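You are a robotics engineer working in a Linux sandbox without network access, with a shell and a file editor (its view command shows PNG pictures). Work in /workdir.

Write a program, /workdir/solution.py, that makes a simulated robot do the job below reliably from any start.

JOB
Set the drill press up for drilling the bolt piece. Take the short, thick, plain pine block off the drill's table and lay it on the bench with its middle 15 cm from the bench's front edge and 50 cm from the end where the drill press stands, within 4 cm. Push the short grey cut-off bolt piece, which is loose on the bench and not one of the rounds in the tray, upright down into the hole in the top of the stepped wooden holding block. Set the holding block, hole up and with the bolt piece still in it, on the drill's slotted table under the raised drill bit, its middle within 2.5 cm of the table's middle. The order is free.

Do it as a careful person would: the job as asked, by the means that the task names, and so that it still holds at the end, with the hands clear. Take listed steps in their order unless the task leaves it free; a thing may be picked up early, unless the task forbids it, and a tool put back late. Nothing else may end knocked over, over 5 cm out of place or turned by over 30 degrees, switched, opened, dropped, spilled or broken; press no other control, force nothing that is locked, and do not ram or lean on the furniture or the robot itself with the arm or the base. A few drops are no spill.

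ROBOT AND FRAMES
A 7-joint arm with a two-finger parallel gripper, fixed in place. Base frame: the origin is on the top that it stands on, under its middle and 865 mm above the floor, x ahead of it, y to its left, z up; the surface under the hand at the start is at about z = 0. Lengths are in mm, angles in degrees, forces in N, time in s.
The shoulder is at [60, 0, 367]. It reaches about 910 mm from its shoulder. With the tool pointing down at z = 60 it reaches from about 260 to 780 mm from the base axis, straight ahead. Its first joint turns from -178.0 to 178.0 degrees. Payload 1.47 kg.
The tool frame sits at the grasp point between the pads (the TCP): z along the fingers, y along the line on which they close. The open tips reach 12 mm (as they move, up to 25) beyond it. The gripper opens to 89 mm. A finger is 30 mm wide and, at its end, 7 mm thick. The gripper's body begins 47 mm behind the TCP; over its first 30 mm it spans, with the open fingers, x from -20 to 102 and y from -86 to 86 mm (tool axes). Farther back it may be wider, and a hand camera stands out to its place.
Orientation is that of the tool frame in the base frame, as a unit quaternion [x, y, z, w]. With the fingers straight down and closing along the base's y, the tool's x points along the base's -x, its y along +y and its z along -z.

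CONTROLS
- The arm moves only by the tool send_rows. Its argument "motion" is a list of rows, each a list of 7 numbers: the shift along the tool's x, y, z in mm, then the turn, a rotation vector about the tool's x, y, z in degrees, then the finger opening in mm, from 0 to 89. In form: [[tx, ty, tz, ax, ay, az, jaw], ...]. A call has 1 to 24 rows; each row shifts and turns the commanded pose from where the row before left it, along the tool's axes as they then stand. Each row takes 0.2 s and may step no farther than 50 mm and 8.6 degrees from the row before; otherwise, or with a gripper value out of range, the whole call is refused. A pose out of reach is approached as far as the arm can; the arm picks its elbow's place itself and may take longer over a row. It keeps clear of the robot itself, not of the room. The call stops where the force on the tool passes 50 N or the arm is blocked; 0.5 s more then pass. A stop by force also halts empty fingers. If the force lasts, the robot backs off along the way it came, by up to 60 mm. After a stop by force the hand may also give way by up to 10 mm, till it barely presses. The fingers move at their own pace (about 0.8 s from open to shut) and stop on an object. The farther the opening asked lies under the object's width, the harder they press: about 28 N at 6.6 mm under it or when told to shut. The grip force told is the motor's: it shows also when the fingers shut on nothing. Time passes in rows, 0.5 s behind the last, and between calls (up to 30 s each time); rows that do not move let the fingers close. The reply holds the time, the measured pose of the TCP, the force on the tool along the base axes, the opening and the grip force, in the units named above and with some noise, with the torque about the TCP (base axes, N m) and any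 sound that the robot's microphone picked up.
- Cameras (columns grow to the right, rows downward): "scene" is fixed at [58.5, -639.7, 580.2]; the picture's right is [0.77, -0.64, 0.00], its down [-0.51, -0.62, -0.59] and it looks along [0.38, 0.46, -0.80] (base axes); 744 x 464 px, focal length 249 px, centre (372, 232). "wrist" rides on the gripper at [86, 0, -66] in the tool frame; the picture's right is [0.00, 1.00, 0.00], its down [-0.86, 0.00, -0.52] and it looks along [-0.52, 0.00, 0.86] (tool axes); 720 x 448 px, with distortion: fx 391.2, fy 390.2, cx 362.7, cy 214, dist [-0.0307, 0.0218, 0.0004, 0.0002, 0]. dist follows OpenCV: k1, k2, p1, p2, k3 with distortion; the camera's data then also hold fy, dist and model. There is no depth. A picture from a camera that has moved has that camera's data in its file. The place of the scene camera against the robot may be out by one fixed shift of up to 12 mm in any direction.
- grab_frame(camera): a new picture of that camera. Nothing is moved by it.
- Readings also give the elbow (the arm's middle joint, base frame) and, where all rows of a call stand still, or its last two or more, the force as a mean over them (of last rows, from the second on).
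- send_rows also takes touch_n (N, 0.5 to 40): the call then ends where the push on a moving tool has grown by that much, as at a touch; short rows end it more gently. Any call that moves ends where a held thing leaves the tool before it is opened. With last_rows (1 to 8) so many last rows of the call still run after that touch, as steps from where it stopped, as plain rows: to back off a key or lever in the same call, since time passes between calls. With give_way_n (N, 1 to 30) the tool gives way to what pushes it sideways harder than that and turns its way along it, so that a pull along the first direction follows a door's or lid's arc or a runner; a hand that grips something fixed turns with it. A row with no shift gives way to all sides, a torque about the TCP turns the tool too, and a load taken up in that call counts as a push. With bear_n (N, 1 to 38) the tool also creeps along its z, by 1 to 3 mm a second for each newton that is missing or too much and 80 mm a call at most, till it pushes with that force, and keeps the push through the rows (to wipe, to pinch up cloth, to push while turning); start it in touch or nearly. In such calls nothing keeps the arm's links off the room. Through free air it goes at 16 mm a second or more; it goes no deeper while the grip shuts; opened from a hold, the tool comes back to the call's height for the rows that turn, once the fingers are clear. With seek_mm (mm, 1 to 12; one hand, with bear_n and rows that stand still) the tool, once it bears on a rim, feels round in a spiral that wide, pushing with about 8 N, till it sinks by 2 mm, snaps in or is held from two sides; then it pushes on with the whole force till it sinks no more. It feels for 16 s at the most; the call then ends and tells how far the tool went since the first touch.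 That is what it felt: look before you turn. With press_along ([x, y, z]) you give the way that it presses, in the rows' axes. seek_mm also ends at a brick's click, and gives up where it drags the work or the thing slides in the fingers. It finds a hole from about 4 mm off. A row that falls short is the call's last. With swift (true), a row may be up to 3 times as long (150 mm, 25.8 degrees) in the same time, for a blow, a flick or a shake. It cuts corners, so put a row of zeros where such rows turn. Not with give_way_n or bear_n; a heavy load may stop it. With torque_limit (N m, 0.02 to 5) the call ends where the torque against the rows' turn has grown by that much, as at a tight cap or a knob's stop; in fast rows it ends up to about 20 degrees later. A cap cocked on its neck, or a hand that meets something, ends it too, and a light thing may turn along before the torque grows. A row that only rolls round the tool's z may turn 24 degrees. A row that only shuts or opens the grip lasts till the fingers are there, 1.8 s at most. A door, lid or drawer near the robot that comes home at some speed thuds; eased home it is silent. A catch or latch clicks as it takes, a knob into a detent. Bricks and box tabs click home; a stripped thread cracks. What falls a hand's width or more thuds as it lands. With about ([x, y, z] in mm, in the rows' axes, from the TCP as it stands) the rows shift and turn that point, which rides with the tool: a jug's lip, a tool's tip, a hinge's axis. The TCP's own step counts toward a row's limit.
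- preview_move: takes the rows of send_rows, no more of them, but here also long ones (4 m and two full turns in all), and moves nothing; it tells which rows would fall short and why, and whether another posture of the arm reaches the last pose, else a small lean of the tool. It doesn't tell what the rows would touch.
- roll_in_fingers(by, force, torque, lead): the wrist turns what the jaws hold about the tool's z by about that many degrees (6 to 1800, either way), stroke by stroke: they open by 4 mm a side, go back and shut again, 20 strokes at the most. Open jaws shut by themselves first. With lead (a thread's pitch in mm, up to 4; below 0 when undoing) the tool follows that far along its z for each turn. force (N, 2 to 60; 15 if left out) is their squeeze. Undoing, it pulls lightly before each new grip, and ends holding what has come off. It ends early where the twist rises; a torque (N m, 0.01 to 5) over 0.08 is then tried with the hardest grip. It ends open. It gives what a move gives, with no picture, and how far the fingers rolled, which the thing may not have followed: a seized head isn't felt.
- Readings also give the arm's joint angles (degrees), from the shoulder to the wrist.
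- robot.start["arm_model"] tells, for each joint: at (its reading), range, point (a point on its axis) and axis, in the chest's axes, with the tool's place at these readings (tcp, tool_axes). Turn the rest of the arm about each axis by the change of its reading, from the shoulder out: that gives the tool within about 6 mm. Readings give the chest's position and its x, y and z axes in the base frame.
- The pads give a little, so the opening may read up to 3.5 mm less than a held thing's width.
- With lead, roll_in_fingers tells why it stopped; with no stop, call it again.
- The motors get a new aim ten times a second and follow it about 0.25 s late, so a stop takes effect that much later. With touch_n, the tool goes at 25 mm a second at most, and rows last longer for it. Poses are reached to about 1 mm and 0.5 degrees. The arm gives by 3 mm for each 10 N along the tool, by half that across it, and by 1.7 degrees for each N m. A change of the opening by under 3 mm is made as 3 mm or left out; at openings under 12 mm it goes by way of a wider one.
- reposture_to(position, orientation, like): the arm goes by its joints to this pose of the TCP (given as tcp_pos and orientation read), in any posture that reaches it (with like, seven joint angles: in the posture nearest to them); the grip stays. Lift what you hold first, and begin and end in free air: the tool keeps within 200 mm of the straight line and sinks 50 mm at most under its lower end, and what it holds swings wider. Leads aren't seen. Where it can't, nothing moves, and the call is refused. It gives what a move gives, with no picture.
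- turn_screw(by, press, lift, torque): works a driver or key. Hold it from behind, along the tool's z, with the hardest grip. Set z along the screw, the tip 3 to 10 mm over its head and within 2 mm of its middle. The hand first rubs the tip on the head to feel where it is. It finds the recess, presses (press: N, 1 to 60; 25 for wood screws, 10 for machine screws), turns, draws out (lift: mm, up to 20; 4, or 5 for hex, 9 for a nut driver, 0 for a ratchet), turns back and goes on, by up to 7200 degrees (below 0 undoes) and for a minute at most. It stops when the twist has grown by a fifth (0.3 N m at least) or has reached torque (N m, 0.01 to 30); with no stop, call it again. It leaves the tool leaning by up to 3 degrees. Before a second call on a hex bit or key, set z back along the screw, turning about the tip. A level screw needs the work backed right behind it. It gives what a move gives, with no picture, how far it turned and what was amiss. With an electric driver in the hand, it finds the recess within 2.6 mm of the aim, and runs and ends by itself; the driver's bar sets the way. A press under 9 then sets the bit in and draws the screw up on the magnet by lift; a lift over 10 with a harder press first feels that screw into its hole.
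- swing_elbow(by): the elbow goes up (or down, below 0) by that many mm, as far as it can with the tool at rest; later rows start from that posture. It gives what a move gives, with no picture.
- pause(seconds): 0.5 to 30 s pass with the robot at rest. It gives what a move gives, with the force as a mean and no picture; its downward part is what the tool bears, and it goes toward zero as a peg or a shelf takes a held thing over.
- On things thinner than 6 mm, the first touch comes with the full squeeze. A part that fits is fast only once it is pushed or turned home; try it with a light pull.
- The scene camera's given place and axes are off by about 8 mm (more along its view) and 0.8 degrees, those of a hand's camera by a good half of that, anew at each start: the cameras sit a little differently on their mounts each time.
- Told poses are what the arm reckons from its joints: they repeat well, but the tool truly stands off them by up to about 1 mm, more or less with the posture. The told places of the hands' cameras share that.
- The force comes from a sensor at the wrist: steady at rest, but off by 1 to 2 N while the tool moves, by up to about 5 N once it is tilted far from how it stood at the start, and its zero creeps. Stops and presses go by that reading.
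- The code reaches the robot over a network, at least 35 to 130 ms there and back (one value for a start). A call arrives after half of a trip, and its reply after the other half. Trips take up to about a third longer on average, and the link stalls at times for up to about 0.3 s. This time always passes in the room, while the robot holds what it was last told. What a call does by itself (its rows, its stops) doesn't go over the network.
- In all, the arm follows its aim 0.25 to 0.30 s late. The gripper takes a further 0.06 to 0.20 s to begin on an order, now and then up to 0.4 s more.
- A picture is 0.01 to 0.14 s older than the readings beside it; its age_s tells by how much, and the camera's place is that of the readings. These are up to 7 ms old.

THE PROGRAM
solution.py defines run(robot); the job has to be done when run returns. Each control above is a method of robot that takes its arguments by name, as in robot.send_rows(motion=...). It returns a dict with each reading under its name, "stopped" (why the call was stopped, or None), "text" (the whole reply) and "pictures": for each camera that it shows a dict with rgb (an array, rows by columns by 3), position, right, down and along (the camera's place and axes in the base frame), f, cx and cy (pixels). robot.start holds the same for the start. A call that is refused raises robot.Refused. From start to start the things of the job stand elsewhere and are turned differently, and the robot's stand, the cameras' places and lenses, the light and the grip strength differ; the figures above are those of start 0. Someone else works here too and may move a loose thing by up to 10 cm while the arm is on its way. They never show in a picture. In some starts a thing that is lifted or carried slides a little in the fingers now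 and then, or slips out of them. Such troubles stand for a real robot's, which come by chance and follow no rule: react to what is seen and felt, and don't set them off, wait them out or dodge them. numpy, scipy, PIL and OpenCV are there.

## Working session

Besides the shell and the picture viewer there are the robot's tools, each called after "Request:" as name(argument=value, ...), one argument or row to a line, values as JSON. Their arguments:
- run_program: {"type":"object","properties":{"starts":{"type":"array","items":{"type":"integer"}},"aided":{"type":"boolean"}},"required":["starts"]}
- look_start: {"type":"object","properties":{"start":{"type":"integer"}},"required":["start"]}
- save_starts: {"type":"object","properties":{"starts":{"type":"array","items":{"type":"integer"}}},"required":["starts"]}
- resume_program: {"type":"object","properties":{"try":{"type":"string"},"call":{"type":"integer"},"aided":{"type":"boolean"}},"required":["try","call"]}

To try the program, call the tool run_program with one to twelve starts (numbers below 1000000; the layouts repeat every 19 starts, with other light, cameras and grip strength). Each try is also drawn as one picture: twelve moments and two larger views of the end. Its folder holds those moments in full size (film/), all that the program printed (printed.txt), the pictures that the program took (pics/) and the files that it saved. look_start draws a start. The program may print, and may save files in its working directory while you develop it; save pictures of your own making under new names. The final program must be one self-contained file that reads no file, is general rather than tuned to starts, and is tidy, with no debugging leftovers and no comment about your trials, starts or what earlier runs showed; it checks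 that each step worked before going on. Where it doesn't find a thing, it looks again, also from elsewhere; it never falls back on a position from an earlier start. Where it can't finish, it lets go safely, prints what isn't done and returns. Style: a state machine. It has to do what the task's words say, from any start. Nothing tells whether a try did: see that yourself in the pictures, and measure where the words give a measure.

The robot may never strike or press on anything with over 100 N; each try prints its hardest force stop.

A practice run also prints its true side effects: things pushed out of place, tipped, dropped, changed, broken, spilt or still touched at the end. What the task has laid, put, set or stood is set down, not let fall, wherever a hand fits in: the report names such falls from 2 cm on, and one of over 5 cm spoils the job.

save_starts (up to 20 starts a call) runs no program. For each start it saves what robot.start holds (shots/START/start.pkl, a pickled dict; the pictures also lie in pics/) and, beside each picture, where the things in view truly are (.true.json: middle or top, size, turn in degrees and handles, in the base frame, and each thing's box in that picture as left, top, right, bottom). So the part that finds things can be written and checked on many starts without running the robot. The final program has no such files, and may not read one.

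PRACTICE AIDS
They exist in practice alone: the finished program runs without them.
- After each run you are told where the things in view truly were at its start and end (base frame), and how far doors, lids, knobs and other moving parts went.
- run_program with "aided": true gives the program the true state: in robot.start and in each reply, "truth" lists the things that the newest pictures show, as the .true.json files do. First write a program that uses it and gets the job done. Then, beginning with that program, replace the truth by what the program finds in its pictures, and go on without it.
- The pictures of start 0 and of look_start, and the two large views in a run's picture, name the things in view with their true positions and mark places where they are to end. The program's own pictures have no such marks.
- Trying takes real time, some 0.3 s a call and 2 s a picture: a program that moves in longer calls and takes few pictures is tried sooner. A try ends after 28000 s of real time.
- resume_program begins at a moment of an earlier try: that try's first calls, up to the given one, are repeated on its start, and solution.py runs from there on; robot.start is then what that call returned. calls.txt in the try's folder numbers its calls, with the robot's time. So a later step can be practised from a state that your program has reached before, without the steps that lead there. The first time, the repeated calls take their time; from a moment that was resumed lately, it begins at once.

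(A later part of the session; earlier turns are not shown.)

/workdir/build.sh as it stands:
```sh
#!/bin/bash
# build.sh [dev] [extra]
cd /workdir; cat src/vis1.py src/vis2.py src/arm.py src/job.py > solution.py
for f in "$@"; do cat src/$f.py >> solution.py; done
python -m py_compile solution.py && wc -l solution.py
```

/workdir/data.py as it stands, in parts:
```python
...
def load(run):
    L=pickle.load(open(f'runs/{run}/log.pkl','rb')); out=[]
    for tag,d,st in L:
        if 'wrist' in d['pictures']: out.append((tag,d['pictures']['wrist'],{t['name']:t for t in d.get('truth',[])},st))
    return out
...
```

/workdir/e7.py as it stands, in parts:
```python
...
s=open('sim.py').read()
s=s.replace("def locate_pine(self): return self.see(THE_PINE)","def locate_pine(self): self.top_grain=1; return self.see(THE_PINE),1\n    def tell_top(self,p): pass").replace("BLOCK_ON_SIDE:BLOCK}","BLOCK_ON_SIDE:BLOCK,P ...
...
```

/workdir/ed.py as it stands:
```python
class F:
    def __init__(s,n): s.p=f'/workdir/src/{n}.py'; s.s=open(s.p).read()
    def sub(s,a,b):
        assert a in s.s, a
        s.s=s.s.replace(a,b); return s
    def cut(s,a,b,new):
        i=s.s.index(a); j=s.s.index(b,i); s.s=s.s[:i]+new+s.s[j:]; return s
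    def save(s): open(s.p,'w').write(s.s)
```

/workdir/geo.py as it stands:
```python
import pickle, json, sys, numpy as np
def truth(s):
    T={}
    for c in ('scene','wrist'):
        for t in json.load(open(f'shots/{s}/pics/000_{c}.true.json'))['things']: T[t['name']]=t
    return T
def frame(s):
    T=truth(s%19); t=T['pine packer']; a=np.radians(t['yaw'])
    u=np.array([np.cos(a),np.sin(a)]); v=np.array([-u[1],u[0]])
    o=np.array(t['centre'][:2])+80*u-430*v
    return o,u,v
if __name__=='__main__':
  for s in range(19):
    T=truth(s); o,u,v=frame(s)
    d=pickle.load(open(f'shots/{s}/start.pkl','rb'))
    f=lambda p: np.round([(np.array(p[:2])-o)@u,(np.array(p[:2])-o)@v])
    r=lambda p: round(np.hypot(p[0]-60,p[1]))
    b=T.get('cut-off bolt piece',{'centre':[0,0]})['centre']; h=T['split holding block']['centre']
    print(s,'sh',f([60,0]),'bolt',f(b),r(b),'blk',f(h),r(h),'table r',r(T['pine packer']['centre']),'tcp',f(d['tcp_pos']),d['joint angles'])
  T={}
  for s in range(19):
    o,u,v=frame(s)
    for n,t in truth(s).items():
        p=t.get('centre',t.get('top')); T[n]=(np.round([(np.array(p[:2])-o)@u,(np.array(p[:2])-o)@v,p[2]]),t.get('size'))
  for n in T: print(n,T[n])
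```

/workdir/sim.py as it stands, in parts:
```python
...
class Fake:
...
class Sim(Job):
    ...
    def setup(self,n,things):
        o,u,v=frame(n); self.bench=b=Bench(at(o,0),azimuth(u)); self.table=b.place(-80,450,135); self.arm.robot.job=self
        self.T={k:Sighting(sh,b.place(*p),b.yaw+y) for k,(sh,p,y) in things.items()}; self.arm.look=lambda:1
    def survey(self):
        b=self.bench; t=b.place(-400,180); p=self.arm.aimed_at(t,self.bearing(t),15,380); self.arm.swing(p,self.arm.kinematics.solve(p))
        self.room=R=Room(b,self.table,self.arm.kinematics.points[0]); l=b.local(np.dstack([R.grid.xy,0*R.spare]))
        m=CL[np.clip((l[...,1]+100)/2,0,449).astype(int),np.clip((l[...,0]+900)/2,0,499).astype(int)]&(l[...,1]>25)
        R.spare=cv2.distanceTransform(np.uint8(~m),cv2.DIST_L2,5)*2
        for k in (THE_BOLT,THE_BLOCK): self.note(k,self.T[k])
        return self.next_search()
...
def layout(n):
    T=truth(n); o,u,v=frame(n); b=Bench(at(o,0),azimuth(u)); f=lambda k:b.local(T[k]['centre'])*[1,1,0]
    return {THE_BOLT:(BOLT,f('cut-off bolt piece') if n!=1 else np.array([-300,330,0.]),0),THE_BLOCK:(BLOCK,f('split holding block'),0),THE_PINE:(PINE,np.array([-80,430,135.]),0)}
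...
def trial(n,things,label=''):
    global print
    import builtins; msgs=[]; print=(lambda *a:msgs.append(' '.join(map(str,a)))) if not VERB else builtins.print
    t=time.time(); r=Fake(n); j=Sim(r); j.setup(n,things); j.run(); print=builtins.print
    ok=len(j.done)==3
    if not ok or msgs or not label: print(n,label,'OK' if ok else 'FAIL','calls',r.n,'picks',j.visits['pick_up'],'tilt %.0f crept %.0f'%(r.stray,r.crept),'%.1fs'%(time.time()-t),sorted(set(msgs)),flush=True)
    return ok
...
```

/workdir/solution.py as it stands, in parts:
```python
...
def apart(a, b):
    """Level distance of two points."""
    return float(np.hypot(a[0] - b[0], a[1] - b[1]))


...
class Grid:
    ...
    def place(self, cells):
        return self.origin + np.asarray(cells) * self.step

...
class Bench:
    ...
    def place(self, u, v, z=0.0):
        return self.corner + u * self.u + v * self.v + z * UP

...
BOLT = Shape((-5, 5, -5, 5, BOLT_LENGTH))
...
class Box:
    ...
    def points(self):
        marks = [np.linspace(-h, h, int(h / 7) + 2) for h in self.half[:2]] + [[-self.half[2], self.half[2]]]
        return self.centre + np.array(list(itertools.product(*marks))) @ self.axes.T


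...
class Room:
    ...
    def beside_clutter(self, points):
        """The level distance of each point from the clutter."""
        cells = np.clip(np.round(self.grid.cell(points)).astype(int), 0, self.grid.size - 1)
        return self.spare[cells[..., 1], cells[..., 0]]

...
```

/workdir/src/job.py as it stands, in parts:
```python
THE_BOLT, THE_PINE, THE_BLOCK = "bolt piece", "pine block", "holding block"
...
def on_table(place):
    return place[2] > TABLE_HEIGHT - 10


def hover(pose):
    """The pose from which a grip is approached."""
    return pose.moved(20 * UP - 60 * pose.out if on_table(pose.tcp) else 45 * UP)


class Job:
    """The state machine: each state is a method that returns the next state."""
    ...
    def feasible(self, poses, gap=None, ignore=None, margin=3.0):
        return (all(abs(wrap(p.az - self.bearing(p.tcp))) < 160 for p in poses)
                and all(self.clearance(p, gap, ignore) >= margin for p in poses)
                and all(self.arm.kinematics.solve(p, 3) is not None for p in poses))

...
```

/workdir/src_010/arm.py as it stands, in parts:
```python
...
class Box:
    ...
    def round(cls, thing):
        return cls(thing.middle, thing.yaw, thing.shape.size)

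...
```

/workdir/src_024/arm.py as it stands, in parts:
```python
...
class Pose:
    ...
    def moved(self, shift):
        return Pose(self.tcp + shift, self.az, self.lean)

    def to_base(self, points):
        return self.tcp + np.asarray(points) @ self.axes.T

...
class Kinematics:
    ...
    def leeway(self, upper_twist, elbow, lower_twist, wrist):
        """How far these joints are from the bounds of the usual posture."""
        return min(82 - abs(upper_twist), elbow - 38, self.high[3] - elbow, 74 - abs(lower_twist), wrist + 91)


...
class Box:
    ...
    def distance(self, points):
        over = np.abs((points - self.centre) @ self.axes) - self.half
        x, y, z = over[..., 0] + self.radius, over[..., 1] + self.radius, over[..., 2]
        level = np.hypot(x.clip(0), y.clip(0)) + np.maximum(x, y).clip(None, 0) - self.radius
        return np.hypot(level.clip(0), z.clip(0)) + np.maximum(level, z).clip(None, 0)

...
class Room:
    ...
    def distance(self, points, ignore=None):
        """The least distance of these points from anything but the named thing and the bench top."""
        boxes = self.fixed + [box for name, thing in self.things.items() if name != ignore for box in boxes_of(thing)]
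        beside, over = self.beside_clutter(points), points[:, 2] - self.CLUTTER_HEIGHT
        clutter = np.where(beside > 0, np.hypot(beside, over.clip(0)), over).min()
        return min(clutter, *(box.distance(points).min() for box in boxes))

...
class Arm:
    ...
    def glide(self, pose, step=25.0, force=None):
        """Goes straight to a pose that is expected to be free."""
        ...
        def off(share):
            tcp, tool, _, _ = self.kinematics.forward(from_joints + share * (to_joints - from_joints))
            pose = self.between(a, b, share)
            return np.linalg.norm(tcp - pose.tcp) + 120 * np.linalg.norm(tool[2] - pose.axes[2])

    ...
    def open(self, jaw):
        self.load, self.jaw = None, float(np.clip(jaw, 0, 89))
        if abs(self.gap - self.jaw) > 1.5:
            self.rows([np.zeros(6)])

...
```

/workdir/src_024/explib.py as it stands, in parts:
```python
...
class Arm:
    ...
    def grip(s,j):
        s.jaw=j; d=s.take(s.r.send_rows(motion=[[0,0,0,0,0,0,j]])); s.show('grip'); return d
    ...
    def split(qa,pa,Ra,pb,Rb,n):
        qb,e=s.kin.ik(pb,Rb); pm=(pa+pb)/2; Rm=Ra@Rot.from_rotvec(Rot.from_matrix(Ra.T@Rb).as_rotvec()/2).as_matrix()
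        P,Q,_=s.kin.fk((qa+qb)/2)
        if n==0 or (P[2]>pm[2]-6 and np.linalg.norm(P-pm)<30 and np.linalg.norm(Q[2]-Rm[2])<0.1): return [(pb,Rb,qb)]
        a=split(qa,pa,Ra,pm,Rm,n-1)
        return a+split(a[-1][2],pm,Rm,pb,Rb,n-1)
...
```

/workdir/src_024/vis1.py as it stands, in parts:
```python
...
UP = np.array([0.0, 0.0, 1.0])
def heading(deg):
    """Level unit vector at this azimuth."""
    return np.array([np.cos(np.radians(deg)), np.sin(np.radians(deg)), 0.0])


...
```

```bash
cd /workdir; cat > e30.py <<'EOF'
from ed import F
f = F('job')
f.sub('''        if not on_table(grip.tcp):
            arm.glide(hover(grip), 10.0)
        elif t.name == THE_PINE:
            arm.glide(grip.moved(10 * UP), 5.0)
        return t.then
''', '''        if not on_table(grip.tcp):
            step = 0 * UP if t.name == THE_BOLT else self.step_clear(grip)
            if step.any():
                arm.glide(grip.moved(step + 10 * UP), 6.0)
            arm.glide(hover(grip).moved(step), 10.0)
        elif t.name == THE_PINE:
            arm.glide(grip.moved(10 * UP), 5.0)
        return t.then

    def step_clear(self, grip):
        """The level step, if one is needed, that takes the load away from whatever lies close beside it."""
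        def crowding(step):
            return max(0, 20 - self.room.distance(grip.moved(step).to_base(self.arm.load.points)))

        steps = sorted([0 * UP] + [20 * heading(a) for a in range(0, 360, 45)], key=crowding)
        return next(s for s in steps if not s.any() or self.feasible([grip.moved(s + 10 * UP), hover(grip).moved(s)]))
''')
f.save()
EOF
python e30.py; cat sim.py | head -90
```

```text
"""kinematic test bed: perfect perception, checks planning only"""
import pickle,sys,time
exec(''.join(open(f'/workdir/src/{n}.py').read() for n in('vis1','vis2','arm','job')))
from geo import frame,truth
np.set_printoptions(precision=0,suppress=True,linewidth=200)
CL=np.load('clutter.npy')
class Fake:
    class Refused(Exception): pass
    def __init__(s,n):
        s.start=pickle.load(open(f'shots/{n}/start.pkl','rb')); s.p=np.array(s.start['tcp_pos']); s.R=Rotation.from_quat(s.start['orientation']); s.q=np.array(s.start['joint angles']); s.gap=89; s.n=0; s.stray=0; s.crept=0
    def rep(s,stop=None):
        s.n+=1; return dict(tcp_pos=s.p.copy(),orientation=s.R.as_quat(),finger_gap=s.gap,grasp_force=25,stopped=stop,force=[0,0,0],**{'joint angles':s.q})
    def pause(s,seconds): return s.rep()
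    def reposture_to(s,position,orientation,like):
        A=s.job.arm; P,Q,_,_=A.kinematics.forward((s.q+like)/2); R=Rotation.from_quat(orientation)
        pts=hand_points(s.gap)
        if A.load: pts=np.r_[pts,A.load.points]; s.stray=max(s.stray,np.degrees(np.linalg.norm(Q[2]-(R.as_matrix()[2]+s.R.as_matrix()[2])/2)))
        if s.job.room:
            c=s.job.room.clearance(P+pts@Q.T)
            if c<7: print('   TIGHT swing',round(c),s.job.bench.local(P))
        s.p,s.R,s.q=np.array(position),R,np.array(like)
        if VERB: print('    swing',s.job.bench.local(s.p),s.q)
        return s.rep()
    def send_rows(s,motion,about=(0,0,0),bear_n=0,**k):
        p0=s.p.copy()
        for r in motion:
            a=s.p+s.R.apply(np.add(about,r[:3])); s.R=s.R*Rotation.from_rotvec(r[3:6],degrees=True); s.p=a-s.R.apply(about)
            s.gap=r[6] if r[6]>0 or not s.job.transfer or s.job.cur=='press_bolt' else s.job.transfer.width
        q=s.job.arm.kinematics.solve(Pose(s.p,azimuth(s.R.as_matrix()[:,1])+90,np.degrees(np.arctan2(s.R.as_matrix()[2,0],-s.R.as_matrix()[2,2]))))
        if q is not None: s.q=q
        s.crept=max(s.crept,np.linalg.norm(s.p-p0) if k.get('touch_n')==12 else 0)
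        if VERB: print('    rows',s.job.bench.local(s.p),q,k)
        return s.rep()
def find_hole(view,colours,near,reach): return near
class Sim(Job):
    cur=None
    def setup(self,n,things):
        o,u,v=frame(n); self.bench=b=Bench(at(o,0),azimuth(u)); self.table=b.place(-80,450,135); self.arm.robot.job=self
        self.T={k:Sighting(sh,b.place(*p),b.yaw+y) for k,(sh,p,y) in things.items()}; self.arm.look=lambda:1
    def survey(self):
        b=self.bench; t=b.place(-400,180); p=self.arm.aimed_at(t,self.bearing(t),15,380); self.arm.swing(p,self.arm.kinematics.solve(p))
        self.room=R=Room(b,self.table,self.arm.kinematics.points[0]); l=b.local(np.dstack([R.grid.xy,0*R.spare]))
        m=CL[np.clip((l[...,1]+100)/2,0,449).astype(int),np.clip((l[...,0]+900)/2,0,499).astype(int)]&(l[...,1]>25)
        R.spare=cv2.distanceTransform(np.uint8(~m),cv2.DIST_L2,5)*2
        for k in (THE_BOLT,THE_BLOCK): self.note(k,self.T[k])
        return self.next_search()
    def see(self,k):
        t=self.T[k]
        if on_table(t.middle): self.views_of_table()
        elif self.view_of(t.middle,330) is None: print('   no view',k)
        return self.note(k,t)
    def locate_block(self): return self.see(THE_BLOCK),1
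    def locate_pine(self): self.top_grain=1; return self.see(THE_PINE),1
    def tell_top(self,p): pass
    def locate_bolt(self):
        t=self.see(THE_BOLT); p=t.middle+15*UP
        if not (self.view_of(p,190) and self.view_of(p,190,[l for l in ASLANT if abs(l-self.arm.pose.lean)>20])): raise Setback('no close view')
        return t
    def sight_again(self,n): return 0*UP
    def bolt_in_hole(self,*a): return self.visits["press_bolt"]>0
    def lower(self,d,force=8):
        a=self.arm; z=a.pose.to_base(a.load.points)[:,2].min(); a.glide(a.pose.moved(((135 if z>130 else 0)-z)*UP))
    def release(self):
        a=self.arm; t=self.transfer; old=self.T[t.name]; m=a.pose.to_base(a.load.middle); sh=old.shape; yaw=old.yaw+a.pose.az-t.grip.az
        if abs(a.pose.lean-t.grip.lean)>45: sh={BOLT_LYING:BOLT,BLOCK_ON_SIDE:BLOCK,PINE_UPSIDE_DOWN:PINE_ON_EDGE}.get(sh,PINE)
        self.T[t.name]=Sighting(sh,at(m,135 if m[2]>100 else 0),yaw); super().release()
    def press_bolt(self):
        self.cur='press_bolt'; r=super().press_bolt(); self.cur=None; return r
def layout(n):
    T=truth(n); o,u,v=frame(n); b=Bench(at(o,0),azimuth(u)); f=lambda k:b.local(T[k]['centre'])*[1,1,0]
    return {THE_BOLT:(BOLT,f('cut-off bolt piece') if n!=1 else np.array([-300,330,0.]),0),THE_BLOCK:(BLOCK,f('split holding block'),0),THE_PINE:(PINE,np.array([-80,430,135.]),0)}
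VERB=False
def trial(n,things,label=''):
    global print
    import builtins; msgs=[]; print=(lambda *a:msgs.append(' '.join(map(str,a)))) if not VERB else builtins.print
    t=time.time(); r=Fake(n); j=Sim(r); j.setup(n,things); j.run(); print=builtins.print
    ok=len(j.done)==3
    if not ok or msgs or not label: print(n,label,'OK' if ok else 'FAIL','calls',r.n,'picks',j.visits['pick_up'],'tilt %.0f crept %.0f'%(r.stray,r.crept),'%.1fs'%(time.time()-t),sorted(set(msgs)),flush=True)
    return ok
if __name__=='__main__':
    VERB=len(sys.argv)==2
    for n in (map(int,sys.argv[1:]) if sys.argv[1:] else range(19)): trial(n,layout(n))
```

```bash
cd /workdir; cat > t31.py <<'EOF'
import sys, builtins
exec(open('sim.py').read().split("if __name__")[0])
old=Job.step_clear
def sc(self,grip):
    s=old(self,grip); d=lambda st:self.room.distance(grip.moved(st).to_base(self.arm.load.points))
    builtins.print('   step',self.arm.load.name,s@self.bench.u//1,s@self.bench.v//1,'room %.0f -> %.0f'%(d(0*UP),d(s)))
    return s
Job.step_clear=sc
for n in range(19): trial(n,layout(n))
EOF
time python t31.py
```

```text
   step holding block 0.0 0.0 room 49 -> 49
0  OK calls 102 picks 3 tilt 2 crept 63 1.1s []
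   step holding block 0.0 0.0 room 154 -> 154
1  OK calls 101 picks 3 tilt 2 crept 63 1.1s []
   step holding block 0.0 0.0 room 202 -> 202
2  OK calls 103 picks 3 tilt 2 crept 63 1.1s []
   step holding block -1.0 -21.0 room 4 -> 24
3  OK calls 102 picks 3 tilt 1 crept 63 1.1s []
   step holding block 0.0 0.0 room 103 -> 103
4  OK calls 112 picks 3 tilt 3 crept 63 1.2s []
   step holding block 0.0 0.0 room 66 -> 66
5  OK calls 99 picks 3 tilt 2 crept 63 1.1s []
   step holding block 0.0 0.0 room 80 -> 80
6  OK calls 106 picks 3 tilt 2 crept 63 1.2s []
   step holding block 0.0 0.0 room 104 -> 104
7  OK calls 99 picks 3 tilt 2 crept 63 1.1s []
   step holding block 0.0 0.0 room 129 -> 129
8  OK calls 101 picks 3 tilt 2 crept 63 1.2s []
   step holding block 0.0 0.0 room 102 -> 102
9  OK calls 101 picks 3 tilt 2 crept 63 1.1s []
   step holding block 0.0 0.0 room 72 -> 72
10  OK calls 100 picks 3 tilt 1 crept 63 1.1s []
   step holding block 0.0 0.0 room 129 -> 129
11  OK calls 125 picks 3 tilt 2 crept 63 1.3s []
   step holding block 0.0 0.0 room 73 -> 73
12  OK calls 115 picks 3 tilt 2 crept 63 1.5s []
   step holding block 0.0 0.0 room 61 -> 61
13  OK calls 102 picks 3 tilt 2 crept 63 1.2s []
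   step holding block 0.0 0.0 room 74 -> 74
14  OK calls 104 picks 3 tilt 1 crept 63 1.1s []
   step holding block 0.0 0.0 room 147 -> 147
15  OK calls 100 picks 3 tilt 1 crept 63 1.1s []
   step holding block 0.0 0.0 room 121 -> 121
16  OK calls 97 picks 3 tilt 1 crept 63 1.0s []
   step holding block 0.0 0.0 room 83 -> 83
17  OK calls 100 picks 3 tilt 2 crept 63 1.1s []
   step holding block 0.0 0.0 room 95 -> 95
18  OK calls 108 picks 3 tilt 2 crept 63 1.2s []
real	0m22.317s
user	0m22.278s
sys	0m0.132s
```

```bash
cd /workdir; ls runs/024_start117 | head; cat runs/024_start117/printed.txt | head -20; grep -n -i "block\|stop" runs/024_start117/calls.txt | head -10; head -5 runs/024_start117/calls.txt | cut -c1-200; wc -l runs/024_start117/calls.txt; ls runs | tail -6
```

```text
calls.txt
film
film.png
pics
printed.txt
solution.py
insert_bolt: the hole is not where the holding block was
insert_bolt: the arm met something on its way
insert_bolt: the arm met something on its way
insert_bolt: the arm met something on its way
put_back: the arm met something on its way
put_down: the pine block slipped out of the fingers
The drill press is set up.
1 3.1 s reposture_to
2 4.2 s pause
3 4.3 s grab_frame
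4 7.3 s reposture_to
5 8.3 s pause
259 runs/024_start117/calls.txt
024_start118
024_start119
025_start117
025_start118
026_start117
027_start117
```

```bash
cd /workdir; ls runs/026_start117 runs/026_start117/film runs/026_start117/pics | head -50; cat runs/026_start117/printed.txt | cut -c1-400 | head -40; echo ----; cat runs/027_start117/printed.txt | cut -c1-250 | head -30; cat src/exp6.py; sed -n 40,100p runs/024_start117/calls.txt | tr '\n' ';'
```

```text
runs/026_start117:
calls.txt
film
film.png
printed.txt
solution.py

runs/026_start117/film:
00_0s.png
01_7s.png
02_18s.png
03_24s.png
04_30s.png
05_42s.png
06_53s.png
07_59s.png
08_65s.png
09_71s.png
10_81s.png
11_84s.png
t: 84.4
tcp_pos: [487.6, -219.3, 230.6]
orientation: [0.935, -0.226, 0.266, 0.066]
force: [19.6, 27.3, 4.9]
wrist_torque: [-2.07, 1.73, -1.54]
finger_gap: 9.1
grasp_force: 27.8
joint angles: [-42.6, -0.5, 15.2, 151.1, -0.9, -2.4, 0.8]
elbow: [104.9, -21.9, 660.0]
chest position: [0.4, 0.4, 367.1]
chest axes: [[1.0, 0.0006, -0.0004], [-0.0006, 1.0, -0.0008], [0.0004, 0.0008, 1.0]]
stops so far: 3
stopped: the arm was blocked; the commanded pose is now the measured one
----
at [ 417.8 -307.6  227.6] [-43.8  -1.5   2.8 152.4  -1.5  -2.1   1.1]
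first from [-43.8  -1.5   2.8 152.4  -1.5  -2.1   1.1] want [-42.   12.3  -0.4 133.9  -0.1   2.8   0.2] got [-43.9  12.2   0.9 133.9   0.1   3.   -0.2] off 5 [-1.5 -1.8  0.7] 
-24 [-5.2 -2.2]; -21 [-4.7 -2.3]; -18 [-4.2 -2.4]; -15 [-3.7 -1.6]; -12 [-3.3 -1.9]; -9 [-2.8 -1.9]; -6 [-2.3 -1.7]; -3 [-1.7 -1.5]; 0 [-1.2 -1.7]; 3 [-0.7 -1.4]; 6 [-0.2 -1.2]; 9 [ 0.1 -1.4]; 12 [ 0.7 -1.4]; 15 [ 1.4 -0.9]; 18 [ 1.8 -1.1]; 21 [ 2.2 
def run(robot):
    np.set_printoptions(precision=1, suppress=True, linewidth=200)
    a = Arm(robot); K = a.kinematics
    print('at', a.tcp, a.joints)
    def go(p, q, tag):
        try: d = robot.reposture_to(position=p.tcp.tolist(), like=q.tolist(), orientation=Rotation.from_matrix(p.axes).as_quat().tolist())
        except robot.Refused as e: print(tag, 'refused'); return
        q0 = a.joints; a._note(d)
        if d['stopped'] or np.abs(a.joints - q).max() > 15 or tag == 'first': print(tag, 'from', q0, 'want', q, 'got', a.joints, 'off', round(np.linalg.norm(a.tcp - p.tcp)), np.array(d['force']), (d['stopped'] or '')[:20])
    t = np.array([502, -405, 0.]); far = a.aimed_at(t, K.bearing(t), 31, 330); go(far, K.solve(far), 'first')
    for r in range(-24, 25, 3):
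        t = np.array([460, -322, 0.]); t = t + r * heading(K.bearing(t)); p = a.aimed_at(t, K.bearing(t), 31, 330)
        go(p, K.solve(p), 'in%d' % r); print(r, a.joints[[1, 5]], end='; '); robot.pause(seconds=0.5); go(far, K.solve(far), 'out%d' % r)
40 54.8 s reposture_to;41 55.8 s pause;42 55.9 s grab_frame;43 57.3 s send_rows;44 58.7 s reposture_to;45 59.8 s reposture_to;46 61.0 s reposture_to;47 62.2 s reposture_to;48 63.4 s reposture_to;49 64.8 s reposture_to;50 65.9 s pause;51 66.0 s grab_frame;52 66.8 s send_rows;53 69.2 s send_rows;54 70.6 s send_rows;55 71.4 s send_rows;56 73.0 s send_rows;57 74.2 s reposture_to;58 75.2 s reposture_to;59 76.3 s pause;60 76.4 s grab_frame;61 77.7 s reposture_to;62 79.0 s reposture_to;63 80.1 s pause;64 80.2 s grab_frame;65 81.5 s reposture_to;66 83.0 s reposture_to;67 84.4 s reposture_to;68 85.2 s reposture_to;69 87.3 s reposture_to;70 88.6 s reposture_to;71 89.7 s reposture_to;72 91.0 s reposture_to;73 92.2 s reposture_to;74 94.4 s send_rows;75 96.0 s send_rows;76 97.2 s send_rows;77 99.5 s send_rows;78 100.8 s reposture_to;79 102.2 s send_rows;80 103.2 s pause;81 103.3 s grab_frame;82 104.8 s reposture_to;83 105.8 s pause;84 105.9 s grab_frame;85 107.5 s reposture_to;86 108.6 s pause;87 108.7 s grab_frame;88 110.0 s reposture_to;89 111.1 s pause;90 111.1 s grab_frame;91 112.8 s reposture_to;92 114.3 s reposture_to;93 115.7 s reposture_to;94 117.0 s reposture_to;95 118.1 s pause;96 118.2 s grab_frame;97 119.6 s send_rows;98 120.8 s reposture_to;99 122.2 s reposture_to;100 123.3 s reposture_to;ls: cannot access 'runs/026_start117/pics': No such file or directory
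```

View /workdir/runs/026_start117/film/11_84s.png

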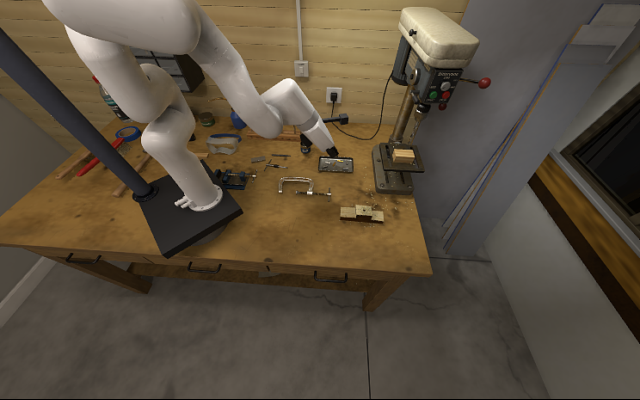

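```bash
cd /workdir; ls runs/024_start117/pics | head -30; python - <<'EOF'
from geo import frame
import numpy as np
o,u,v=frame(3); print(o,u,v)
for p in ([487.6,-219.3],[444,-202],[417.8,-307.6]):
    d=np.array(p)-np.array(o)[:2]; print(d@np.array(u)[:2], d@np.array(v)[:2])
EOF
```

```text
000_scene.json
000_scene.png
000_wrist.json
000_wrist.png
003_wrist.json
003_wrist.png
007_wrist.json
007_wrist.png
010_wrist.json
010_wrist.png
014_wrist.json
014_wrist.png
018_wrist.json
018_wrist.png
022_wrist.json
022_wrist.png
025_wrist.json
025_wrist.png
029_wrist.json
029_wrist.png
032_wrist.json
032_wrist.png
036_wrist.json
036_wrist.png
039_wrist.json
039_wrist.png
043_wrist.json
043_wrist.png
050_wrist.json
050_wrist.png
[ 516.51262658 -727.62445841] [ 0.70710678 -0.70710678] [0.70710678 0.70710678]
-379.88398590121477 338.9953572612913
-422.94678887547553 320.3984489160851
-366.80251044926365 227.20177515569813
```

```bash
cd /workdir; cp runs/026_start117/solution.py solution.py; cat solution.py
```

```text
def run(robot):
    print(robot.start["text"][:700])
```

Request:
resume_program(
  try="024_start117",
  call=64,
)

```text
start 117: the program ran to its end; ended at 80 s after 0 calls; force stops 0; side effects: bolt piece is still touched; picture: runs/028_start117/film.png
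truly, at the start (base frame, mm): pine packer middle [764.0, -368.0, 151.0], turned -45.0 degrees; workbench top [184.0, 240.0, 0.0], turned -45.0 degrees; cut-off bolt piece middle [368.0, -231.0, 14.0], turned 35.0 degrees; holding block bore top [463.0, -326.0, 23.0], turned -45.0 degrees; split holding block middle [460.0, -322.0, 23.0], turned -45.0 degrees; top of the drill table top [778.0, -354.0, 135.0], turned -45.0 degrees
truly, at the end (base frame, mm): pine packer middle [764.0, -368.0, 151.0], turned -45.0 degrees; workbench top [184.0, 240.0, 0.0], turned -45.0 degrees; cut-off bolt piece middle [429.0, -318.0, 204.0], turned 38.0 degrees; holding block bore top [506.0, -409.0, 23.0], turned -47.0 degrees; split holding block middle [502.0, -405.0, 23.0], turned -47.0 degrees; top of the drill table top [778.0, -354.0, 135.0], turned -45.0 degrees; clamp screw middle [443.0, -209.0, 13.0], turned to -0.0 degrees (shut -6120.0, open 10440.0); clamp pad middle [376.0, -142.0, 12.0], slid to 0.0 (shut -34.0, open 58.0); rusty screw clamp middle [394.0, -108.0, 12.0], turned -45.0 degrees; aluminium round middle [643.0, -173.0, 9.0], turned 57.0 degrees; steel round middle [578.0, -97.0, 9.0], turned 70.0 degrees; quill lock lever middle [716.0, -349.0, 407.0], turned to 90.0 degrees (shut 0.0, open 90.0); right bench drawer middle [411.0, -339.0, -122.0], slid to 0.0 (shut 0.0, open 340.0); brass round middle [625.0, -112.0, 9.0], turned 115.0 degrees; stock tray middle [629.0, -120.0, 8.0], turned -45.0 degrees; steel round middle [608.0, -87.0, 9.0], turned 30.0 degrees
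truly, parts that move: clamp screw turns from -6120 (shut) to 10440 (open) degrees: -0 at the start, -0 to -0 on the way, -0 at the end; clamp pad slides from -34 (shut) to 58 (open) mm: 0 at the start, 0 to 0 on the way, 0 at the end; quill lock lever turns from 0 (shut) to 90 (open) degrees: 90 at the start, 90 to 90 on the way, 90 at the end; right bench drawer slides from 0 (shut) to 340 (open) mm: 0 at the start, 0 to 0 on the way, 0 at the end
taken
```

Request:
resume_program(
  try="024_start117",
  call=65,
)

```text
start 117: the program ran to its end; ended at 81 s after 0 calls; force stops 0; side effects: bolt piece is still touched; picture: runs/029_start117/film.png
truly, at the start (base frame, mm): pine packer middle [764.0, -368.0, 151.0], turned -45.0 degrees; workbench top [184.0, 240.0, 0.0], turned -45.0 degrees; cut-off bolt piece middle [368.0, -231.0, 14.0], turned 35.0 degrees; holding block bore top [463.0, -326.0, 23.0], turned -45.0 degrees; split holding block middle [460.0, -322.0, 23.0], turned -45.0 degrees; top of the drill table top [778.0, -354.0, 135.0], turned -45.0 degrees
truly, at the end (base frame, mm): pine packer middle [764.0, -368.0, 151.0], turned -45.0 degrees; workbench top [184.0, 240.0, 0.0], turned -45.0 degrees; cut-off bolt piece middle [431.0, -326.0, 203.0], turned 37.0 degrees; holding block bore top [506.0, -409.0, 23.0], turned -47.0 degrees; split holding block middle [502.0, -405.0, 23.0], turned -47.0 degrees; top of the drill table top [778.0, -354.0, 135.0], turned -45.0 degrees; clamp screw middle [443.0, -209.0, 13.0], turned to -0.0 degrees (shut -6120.0, open 10440.0); rusty screw clamp middle [394.0, -108.0, 12.0], turned -45.0 degrees; aluminium round middle [643.0, -173.0, 9.0], turned 57.0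 degrees; steel round middle [578.0, -97.0, 9.0], turned 70.0 degrees; quill lock lever middle [716.0, -349.0, 407.0], turned to 90.0 degrees (shut 0.0, open 90.0); right bench drawer middle [411.0, -339.0, -122.0], slid to 0.0 (shut 0.0, open 340.0); brass round middle [625.0, -112.0, 9.0], turned 115.0 degrees; stock tray middle [629.0, -120.0, 8.0], turned -45.0 degrees; steel round middle [608.0, -87.0, 9.0], turned 30.0 degrees; 9.5 mm drill bit middle [787.0, -360.0, 260.0], turned -45.0 degrees
truly, parts that move: clamp screw turns from -6120 (shut) to 10440 (open) degrees: -0 at the start, -0 to -0 on the way, -0 at the end; quill lock lever turns from 0 (shut) to 90 (open) degrees: 90 at the start, 90 to 90 on the way, 90 at the end; right bench drawer slides from 0 (shut) to 340 (open) mm: 0 at the start, 0 to 0 on the way, 0 at the end; start button slides from 0 (shut) to 4 (open) mm: -0 at the start, -0 to -0 on the way, -0 at the end
t: 81.5
tcp_pos: [409.3, -332.1, 237.0]
orientation: [0.888, -0.362, 0.264, 0.103]
force: [-14.0, -30.4, 7.8]
wrist_torque: [2.64, -0.8, 1.53]
finger_gap: 9.1
grasp_force: 27.8
joint angles: [-39.5, -1.3, -4.2, 151.3, -1.5, -2.9, 2.0]
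elbow: [92.9, -32.9, 661.0]
chest position: [-0.2, -0.5, 367.1]
chest axes: [[1.0, -0.0006, 0.0008], [0.0006, 1.0, 0.0006], [-0.0008, -0.0006, 1.0]]
stops so far: 1
stopped: the arm was blocked; the commanded pose is now the measured one
```

Request:
resume_program(
  try="024_start117",
  call=66,
)

```text
start 117: the program ran to its end; ended at 83 s after 0 calls; force stops 0; side effects: bolt piece is still touched; bolt piece does not stay where it was left; picture: runs/030_start117/film.png
truly, at the start (base frame, mm): pine packer middle [764.0, -368.0, 151.0], turned -45.0 degrees; workbench top [184.0, 240.0, 0.0], turned -45.0 degrees; cut-off bolt piece middle [368.0, -231.0, 14.0], turned 35.0 degrees; holding block bore top [463.0, -326.0, 23.0], turned -45.0 degrees; split holding block middle [460.0, -322.0, 23.0], turned -45.0 degrees; top of the drill table top [778.0, -354.0, 135.0], turned -45.0 degrees
truly, at the end (base frame, mm): pine packer middle [764.0, -368.0, 151.0], turned -45.0 degrees; workbench top [184.0, 240.0, 0.0], turned -45.0 degrees; cut-off bolt piece middle [488.0, -250.0, 199.0], turned 50.0 degrees; holding block bore top [506.0, -409.0, 23.0], turned -47.0 degrees; split holding block middle [502.0, -405.0, 23.0], turned -47.0 degrees; top of the drill table top [778.0, -354.0, 135.0], turned -45.0 degrees; clamp screw middle [443.0, -209.0, 13.0], turned to -0.0 degrees (shut -6120.0, open 10440.0); rusty screw clamp middle [394.0, -108.0, 12.0], turned -45.0 degrees; steel round middle [578.0, -97.0, 9.0], turned 70.0 degrees; aluminium round middle [643.0, -173.0, 9.0], turned 57.0 degrees; brass round middle [625.0, -112.0, 9.0], turned 115.0 degrees; stock tray middle [629.0, -120.0, 8.0], turned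 -45.0 degrees; steel round middle [608.0, -87.0, 9.0], turned 30.0 degrees; brass round middle [663.0, -117.0, 9.0], turned 37.0 degrees; aluminium round middle [681.0, -145.0, 9.0], turned 145.0 degrees; quill lock lever middle [716.0, -349.0, 407.0], turned to 90.0 degrees (shut 0.0, open 90.0)
truly, parts that move: clamp screw turns from -6120 (shut) to 10440 (open) degrees: -0 at the start, -0 to -0 on the way, -0 at the end; quill lock lever turns from 0 (shut) to 90 (open) degrees: 90 at the start, 90 to 90 on the way, 90 at the end; right bench drawer slides from 0 (shut) to 340 (open) mm: 0 at the start, 0 to 0 on the way, 0 at the end; start button slides from 0 (shut) to 4 (open) mm: -0 at the start, -0 to -0 on the way, -0 at the end
t: 83.0
tcp_pos: [478.6, -246.6, 242.3]
orientation: [0.93, -0.239, 0.27, 0.073]
force: [26.2, 24.6, 11.2]
wrist_torque: [-1.83, 2.48, -1.66]
finger_gap: 9.1
grasp_force: 27.8
joint angles: [-38.9, -1.6, 10.0, 149.9, 9.9, -0.9, -9.8]
elbow: [99.9, -19.9, 661.0]
chest position: [0.3, 0.5, 367.1]
chest axes: [[1.0, 0.0005, -0.0003], [-0.0005, 1.0, -0.001], [0.0003, 0.001, 1.0]]
stops so far: 2
stopped: the arm was blocked; the commanded pose is now the measured one
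```

```bash
cd /workdir; ./build.sh; cat src/dev.py | head -60; ls runs/*/trace.txt | wc -l; head -12 runs/025_start117/trace.txt | cut -c1-220; grep -l "blocked" runs/*/trace.txt; grep -h "blocked" runs/*/trace.txt | cut -c1-220 | head -20
```

```text
1531 solution.py


# ---------------- dev only
import pickle, traceback, builtins, time
np.set_printoptions(precision=1, suppress=True, linewidth=200)
_run = run
class _Spy:
    def __init__(s, r):
        s._r = r; s.start = r.start; s.Refused = r.Refused; s.log = []; s.out = open('trace.txt', 'w'); s.job = None; s.T = {}; s.n = 0
    def w(s, *a): builtins.print(*a, file=s.out, flush=True)
    def loc(s, p): return s.job.bench.local(p) if s.job and s.job.bench else np.array(p)
    def __getattr__(s, name):
        def f(**k):
            s.n += 1
            try: d = getattr(s._r, name)(**k)
            except s.Refused as e:
                s.log.append((name, k, str(e))); s.w(s.n, name, 'REFUSED', str(e)[:150], k.get('position'), np.array(k.get('like', [0]))); raise
            s.log.append((name, k, d))
            if name == 'grab_frame':
                o = ''
                for t in d.get('truth', []):
                    if t['name'] in ('pine packer', 'cut-off bolt piece', 'split holding block'):
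                        o += ' %s %s y%.0f t%.0f' % (t['name'][:3], s.loc(t['centre']), t.get('yaw', 0), t.get('tilt', 0))
                    s.T[t['name']] = t
                s.w(s.n, 'PIC', o)
            elif name != 'pause':
                R = Rotation.from_quat(d['orientation']).as_matrix()
                s.w(s.n, name[:4], len(k.get('motion', [])), {a: b for a, b in k.items() if a in ('touch_n', 'bear_n')} or '', 't%.0f' % d['t'], s.loc(d['tcp_pos']), 'az%.0f l%.0f' % (wrap(azimuth(R[:, 1]) + 90), np.degrees(np.arctan2(R[2, 0], -R[2, 2]))),
                    'F', np.array(d['force']), 'g', d['finger_gap'], d['grasp_force'], np.round(d['joint angles']).astype(int), (d['stopped'] or '')[:70])
            return d
        return f
def run(robot):
    global print
    spy = _Spy(robot)
    print = lambda *a: (builtins.print(*a), spy.w('!!', *a))
    def wrapm(name):
        m = getattr(Job, name)
        def g(self, *a, **k):
            spy.job = self
            if name == 'note': spy.w('   note', a[0], spy.loc(a[1].middle), 'y%.1f s%.2f' % (a[1].yaw, a[1].score), a[1].shape.size)
            else: spy.w('==', name)
            r = m(self, *a, **k)
            if name == 'survey': spy.w('   mount', self.arm.mount.round(2).tolist(), 'bench', self.bench.corner, self.bench.yaw, 'table', spy.loc(self.table))
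            return r
        g.__name__ = name; setattr(Job, name, g)
    for n in 'survey note pick_up put_down put_back recover find_bolt insert_bolt press_bolt find_pine find_block set_on_table let_go'.split(): wrapm(n)
    global find_hole
    fh = find_hole
    def find_hole(v, *a):
        r = fh(v, *a); t = spy.T.get('holding block bore')
        spy.w('   hole', r if r is None else (spy.loc(r), 'err(out,aside)', t and (r - t['top']) @ np.c_[heading(spy.job.arm.pose.az), heading(spy.job.arm.pose.az + 90)])); return r
    try: _run(spy)
    except Exception: spy.w(traceback.format_exc()); builtins.print(traceback.format_exc()[-600:])
    finally: pickle.dump((robot.start, spy.log), open('log.pkl', 'wb'))
55
== survey
1 repo 0  t3 [ 371.5 -311.3  420.1] az-45 l50 F [-0.1 -0.1  0.5] g 88.7 0.0 [-44 -36  -1 158  -3   8   2] 
3 PIC  pin [ 764. -368.  151.] y-45 t0 cut [ 368. -231.   14.] y35 t0 spl [ 460. -322.   23.] y-45 t0
4 repo 0  t7 [499.8   0.7 419.5] az-0 l50 F [-0.2 -0.6  0. ] g 88.7 0.1 [ -1 -36   1 158   1   8   0] 
6 PIC  pin [ 764. -368.  151.] y-45 t0 spl [ 460. -322.   23.] y-45 t0
7 repo 0  t10 [ 574.5 -241.1  367.1] az-25 l60 F [-0.7 -1.9  0. ] g 88.7 0.0 [-22   0  -3 144  -1 -24   0] 
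9 PIC  pin [ 764. -368.  151.] y-45 t0 spl [ 460. -322.   23.] y-45 t0
10 repo 0  t12 [ 555.8 -162.7  233.6] az-18 l35 F [-0.3 -0.3 -0.4] g 88.7 0.0 [-17   6  -1 145   0  -6   0] 
12 PIC  pin [ 764. -368.  151.] y-45 t0 spl [ 460. -322.   23.] y-45 t0
13 repo 0  t15 [ 577.3 -219.6  241. ] az47 l-0 F [ 0.4 -0.1 -0.1] g 88.7 0.1 [-24  22   1 102   0  55 -70] 
15 PIC  pin [ 764. -368.  151.] y-45 t0 cut [ 368. -231.   14.] y35 t0 spl [ 460. -322.   23.] y-45 t0
16 repo 0  t20 [ 413.6 -281.8  155.4] az-39 l50 F [ 0.2  0.  -0.1] g 88.7 0.1 [-37  27  -1 160   0 -57   0] 
```

```bash
cd /workdir; cat > t32.py <<'EOF'
import pickle,glob,numpy as np
rows=[]
for f in sorted(glob.glob('runs/*/log.pkl')):
    try: L=pickle.load(open(f,'rb'))
    except Exception as e: continue
    if not (isinstance(L,tuple) and len(L)==2): continue
    st,log=L; q=np.array(st['joint angles'])
    for i,(n,k,d) in enumerate(log):
        if isinstance(d,str) or 'joint angles' not in d: continue
        q2=np.array(d['joint angles'])
        if n=='reposture_to' and not (d['stopped'] and 'left' in d['stopped']):
            rows.append((f[5:-8],i+1,q,q2,np.linalg.norm(np.array(d['tcp_pos'])-k['position']),np.hypot(*d['force'][:2]),(d['stopped'] or '')[:30]))
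        q=q2
pickle.dump(rows,open('swings.pkl','wb'))
print(len(rows))
for r in sorted(rows,key=lambda r:-r[4])[:14]: print(r[0],r[1],r[2].round().astype(int),r[3].round().astype(int),'off %.1f F %.1f'%r[4:6],r[6])
def least(r):
    s=np.linspace(0,1,30)[:,None]; Q=r[2]+s*(r[3]-r[2]); return np.hypot(Q[:,1],Q[:,5]).min()
for name,key in (('start',lambda r:np.hypot(r[2][1],r[2][5])),('end',lambda r:np.hypot(r[3][1],r[3][5])),('way',least),('endj2',lambda r:abs(r[3][1]))):
    v=np.array([key(r) for r in rows]); off=np.array([r[4] for r in rows]); F=np.array([r[5] for r in rows])
    for a,b in ((0,2),(2,4),(4,8),(8,15),(15,400)):
        m=(v>=a)&(v<b)
        if m.any(): print(name,a,b,m.sum(),'off med %.1f max %.1f  F med %.1f max %.1f'%(np.median(off[m]),off[m].max(),np.median(F[m]),F[m].max()))
EOF
time python t32.py
```

```text
6394
017_start57 575 [-7 53 -3 76  0 10  3] [-8 58 -2 67  0 13  2] off 26.4 F 2.2 the force on the tool passed i
017_start54 310 [ 1 62  0 50  0 37  0] [-6 64 -1 46  1 39 -1] off 4.2 F 0.1 
017_start54 304 [ 1 62  0 50  0 37  0] [-6 64 -1 46  1 38 -1] off 4.2 F 0.6 
017_start54 298 [ 1 62  0 50  0 37  0] [-6 64 -1 46  1 39  0] off 3.6 F 0.2 
017_start54 286 [ 1 62  0 50  0 37  0] [-6 64 -1 47  1 38  0] off 3.3 F 0.4 
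010_start3 209 [-19  14   2 131   0   4  -1] [-35  -2  -5 152  -2  -2   1] off 3.2 F 0.5 
023_start67 538 [-48  29   0 108   1  12  -1] [-38  38   1  94  -2  18   1] off 3.1 F 0.4 
017_start57 844 [-52  29  -1 108   1  12   0] [-39  36   0  97   1  16  -1] off 2.9 F 0.8 
023_start67 382 [-29  25   2 125   2 -12  -2] [-17  14   0 132   1   3  -1] off 2.8 F 0.8 
010_start3 206 [-39  -2   0 152   0  -1   0] [-19  14   2 131   0   4  -1] off 2.8 F 0.2 
017_start53 523 [ 22  16   6 128   2   5  -6] [  6  25   4 114   2  10  -6] off 2.8 F 0.4 
017_start53 219 [ 35  -5  -1 156   0  -2   0] [ 63  28   1 110  -1  11   1] off 2.7 F 0.7 
010_start3 269 [-17  14   0 131   0   4   0] [-32  -2  -8 153   0  -2  -1] off 2.5 F 0.6 
017_start54 334 [ 1 62  0 50  0 37  0] [-6 64 -1 46  1 39 -1] off 2.5 F 0.8 
start 0 2 31 off med 0.6 max 1.0  F med 0.5 max 1.8
start 2 4 169 off med 0.8 max 2.8  F med 0.6 max 2.8
start 4 8 257 off med 0.6 max 2.7  F med 0.5 max 2.1
start 8 15 457 off med 0.7 max 3.2  F med 0.6 max 3.6
start 15 400 5480 off med 0.6 max 26.4  F med 0.6 max 4.2
end 0 2 28 off med 0.6 max 1.0  F med 0.5 max 1.4
end 2 4 174 off med 0.7 max 3.2  F med 0.6 max 2.5
end 4 8 255 off med 0.7 max 2.4  F med 0.6 max 2.8
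end 8 15 465 off med 0.7 max 2.8  F med 0.6 max 2.6
end 15 400 5472 off med 0.6 max 26.4  F med 0.6 max 4.2
way 0 2 275 off med 0.7 max 3.2  F med 0.5 max 2.8
way 2 4 278 off med 0.7 max 2.0  F med 0.6 max 2.5
way 4 8 371 off med 0.6 max 2.2  F med 0.5 max 2.3
way 8 15 718 off med 0.7 max 2.8  F med 0.6 max 3.6
way 15 400 4752 off med 0.6 max 26.4  F med 0.6 max 4.2
endj2 0 2 171 off med 0.6 max 3.2  F med 0.7 max 2.0
endj2 2 4 331 off med 0.7 max 2.5  F med 0.6 max 2.6
endj2 4 8 392 off med 0.6 max 2.4  F med 0.5 max 3.4
endj2 8 15 657 off med 0.6 max 2.8  F med 0.6 max 3.0
endj2 15 400 4843 off med 0.6 max 26.4  F med 0.6 max 4.2
real	0m5.610s
user	0m1.810s
sys	0m2.325s
```

```bash
cd /workdir; grep -n "leeway" src/*.py *.py | grep -v solution | grep -v "^e[0-9]" | cut -c1-150; cat > e31.py <<'EOF'
from ed import F
f = F('arm')
f.sub('self.leeway(*joints[2:6])', 'self.leeway(*joints[1:6])')
f.sub('''    def leeway(self, upper_twist, elbow, lower_twist, wrist):
        """How far these joints are from the bounds of the usual posture."""
        return min(82 - abs(upper_twist), elbow - 38, self.high[3] - elbow, 74 - abs(lower_twist), wrist + 91)
''', '''    def leeway(self, stoop, upper_twist, elbow, lower_twist, wrist):
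        """How far these joints are from the bounds of the usual posture, and from lining up two pairs of axes."""
        return min(82 - abs(upper_twist), elbow - 38, self.high[3] - elbow, 74 - abs(lower_twist), wrist + 91,
                   np.hypot(stoop, wrist) - 5)
''')
f.save()
EOF
python e31.py; python sim.py; (python fuzz.py lying 1 14 | tail -3; python fuzz.py bolt 1 25 | tail -3;  python fuzz.py block 1 25 | tail -3; python fuzz.py pine 1 25 | tail -3; python fuzz.py side 1 14 | tail -3; python fuzz.py fallen 1 20 | tail -3) 2>&1 | cut -c1-220
```

```text
src/arm.py:73:            if joints is not None and self.leeway(*joints[2:6]) > spare:
src/arm.py:77:    def leeway(self, upper_twist, elbow, lower_twist, wrist):
0  OK calls 102 picks 3 tilt 2 crept 63 1.2s []
1  OK calls 101 picks 3 tilt 2 crept 63 1.2s []
2  OK calls 103 picks 3 tilt 2 crept 63 1.2s []
3  OK calls 103 picks 3 tilt 1 crept 63 1.2s []
4  OK calls 114 picks 3 tilt 3 crept 63 1.3s []
5  OK calls 101 picks 3 tilt 2 crept 63 1.2s []
6  OK calls 106 picks 3 tilt 2 crept 63 1.3s []
7  OK calls 99 picks 3 tilt 2 crept 63 1.2s []
8  OK calls 103 picks 3 tilt 2 crept 63 1.3s []
9  OK calls 102 picks 3 tilt 2 crept 63 1.2s []
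10  OK calls 102 picks 3 tilt 1 crept 63 1.2s []
11  OK calls 124 picks 3 tilt 2 crept 63 1.5s []
12  OK calls 109 picks 3 tilt 2 crept 63 1.3s []
13  OK calls 103 picks 3 tilt 2 crept 63 1.2s []
14  OK calls 104 picks 3 tilt 1 crept 63 1.2s []
15  OK calls 100 picks 3 tilt 1 crept 63 1.2s []
16  OK calls 97 picks 3 tilt 1 crept 63 1.1s []
17  OK calls 102 picks 3 tilt 2 crept 63 1.2s []
18  OK calls 108 picks 3 tilt 2 crept 63 1.4s []
lying 14 of 14
1 bolt [10. 10. 27.] [-390.  346.    0.] y0 FAIL calls 108 picks 2 tilt 1 crept 50 10.2s ['find_bolt: there is no room for a grip']
bolt 24 of 25
block 25 of 25
pine 25 of 25
15 side [173.  46.  48.] [-142.  202.    0.] y-3 FAIL calls 68 picks 2 tilt 2 crept 50 9.9s ['find_bolt: there is no room for a grip']
16 side [173.  46.  48.] [-140.  183.    0.] y-25 FAIL calls 71 picks 2 tilt 4 crept 50 10.0s ['find_bolt: there is no room for a grip']
side 12 of 14
fallen 20 of 20
```

```bash
cd /workdir; cat > t33.py <<'EOF'
import sys, builtins
src=open('sim.py').read().split("if __name__")[0]
if len(sys.argv)>1: src=src.replace('/workdir/src/','/workdir/src_024/')
exec(src)
th=layout(1); th[THE_BOLT]=(BOLT,np.array([-390.,346,0]),0)
trial(1,th)
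r=Fake(1); j=Sim(r); j.setup(1,th); j.survey(); p=j.bench.place(-390,346); print('beside clutter',j.room.beside_clutter([p]),'r',apart(p,j.arm.kinematics.points[0]))
EOF
python t33.py; python t33.py old; ./build.sh; awk 'length>120' solution.py | wc -l; cp solution.py solution_031.py; rm -rf src_031; cp -r src src_031
```

```text
1  FAIL calls 108 picks 2 tilt 1 crept 50 10.1s ['find_bolt: there is no room for a grip']
beside clutter [14.] r 473.0977661831729
1  FAIL calls 108 picks 2 tilt 1 crept 50 9.9s ['find_bolt: there is no room for a grip']
beside clutter [14.] r 473.0977661831729
1532 solution.py
0
```

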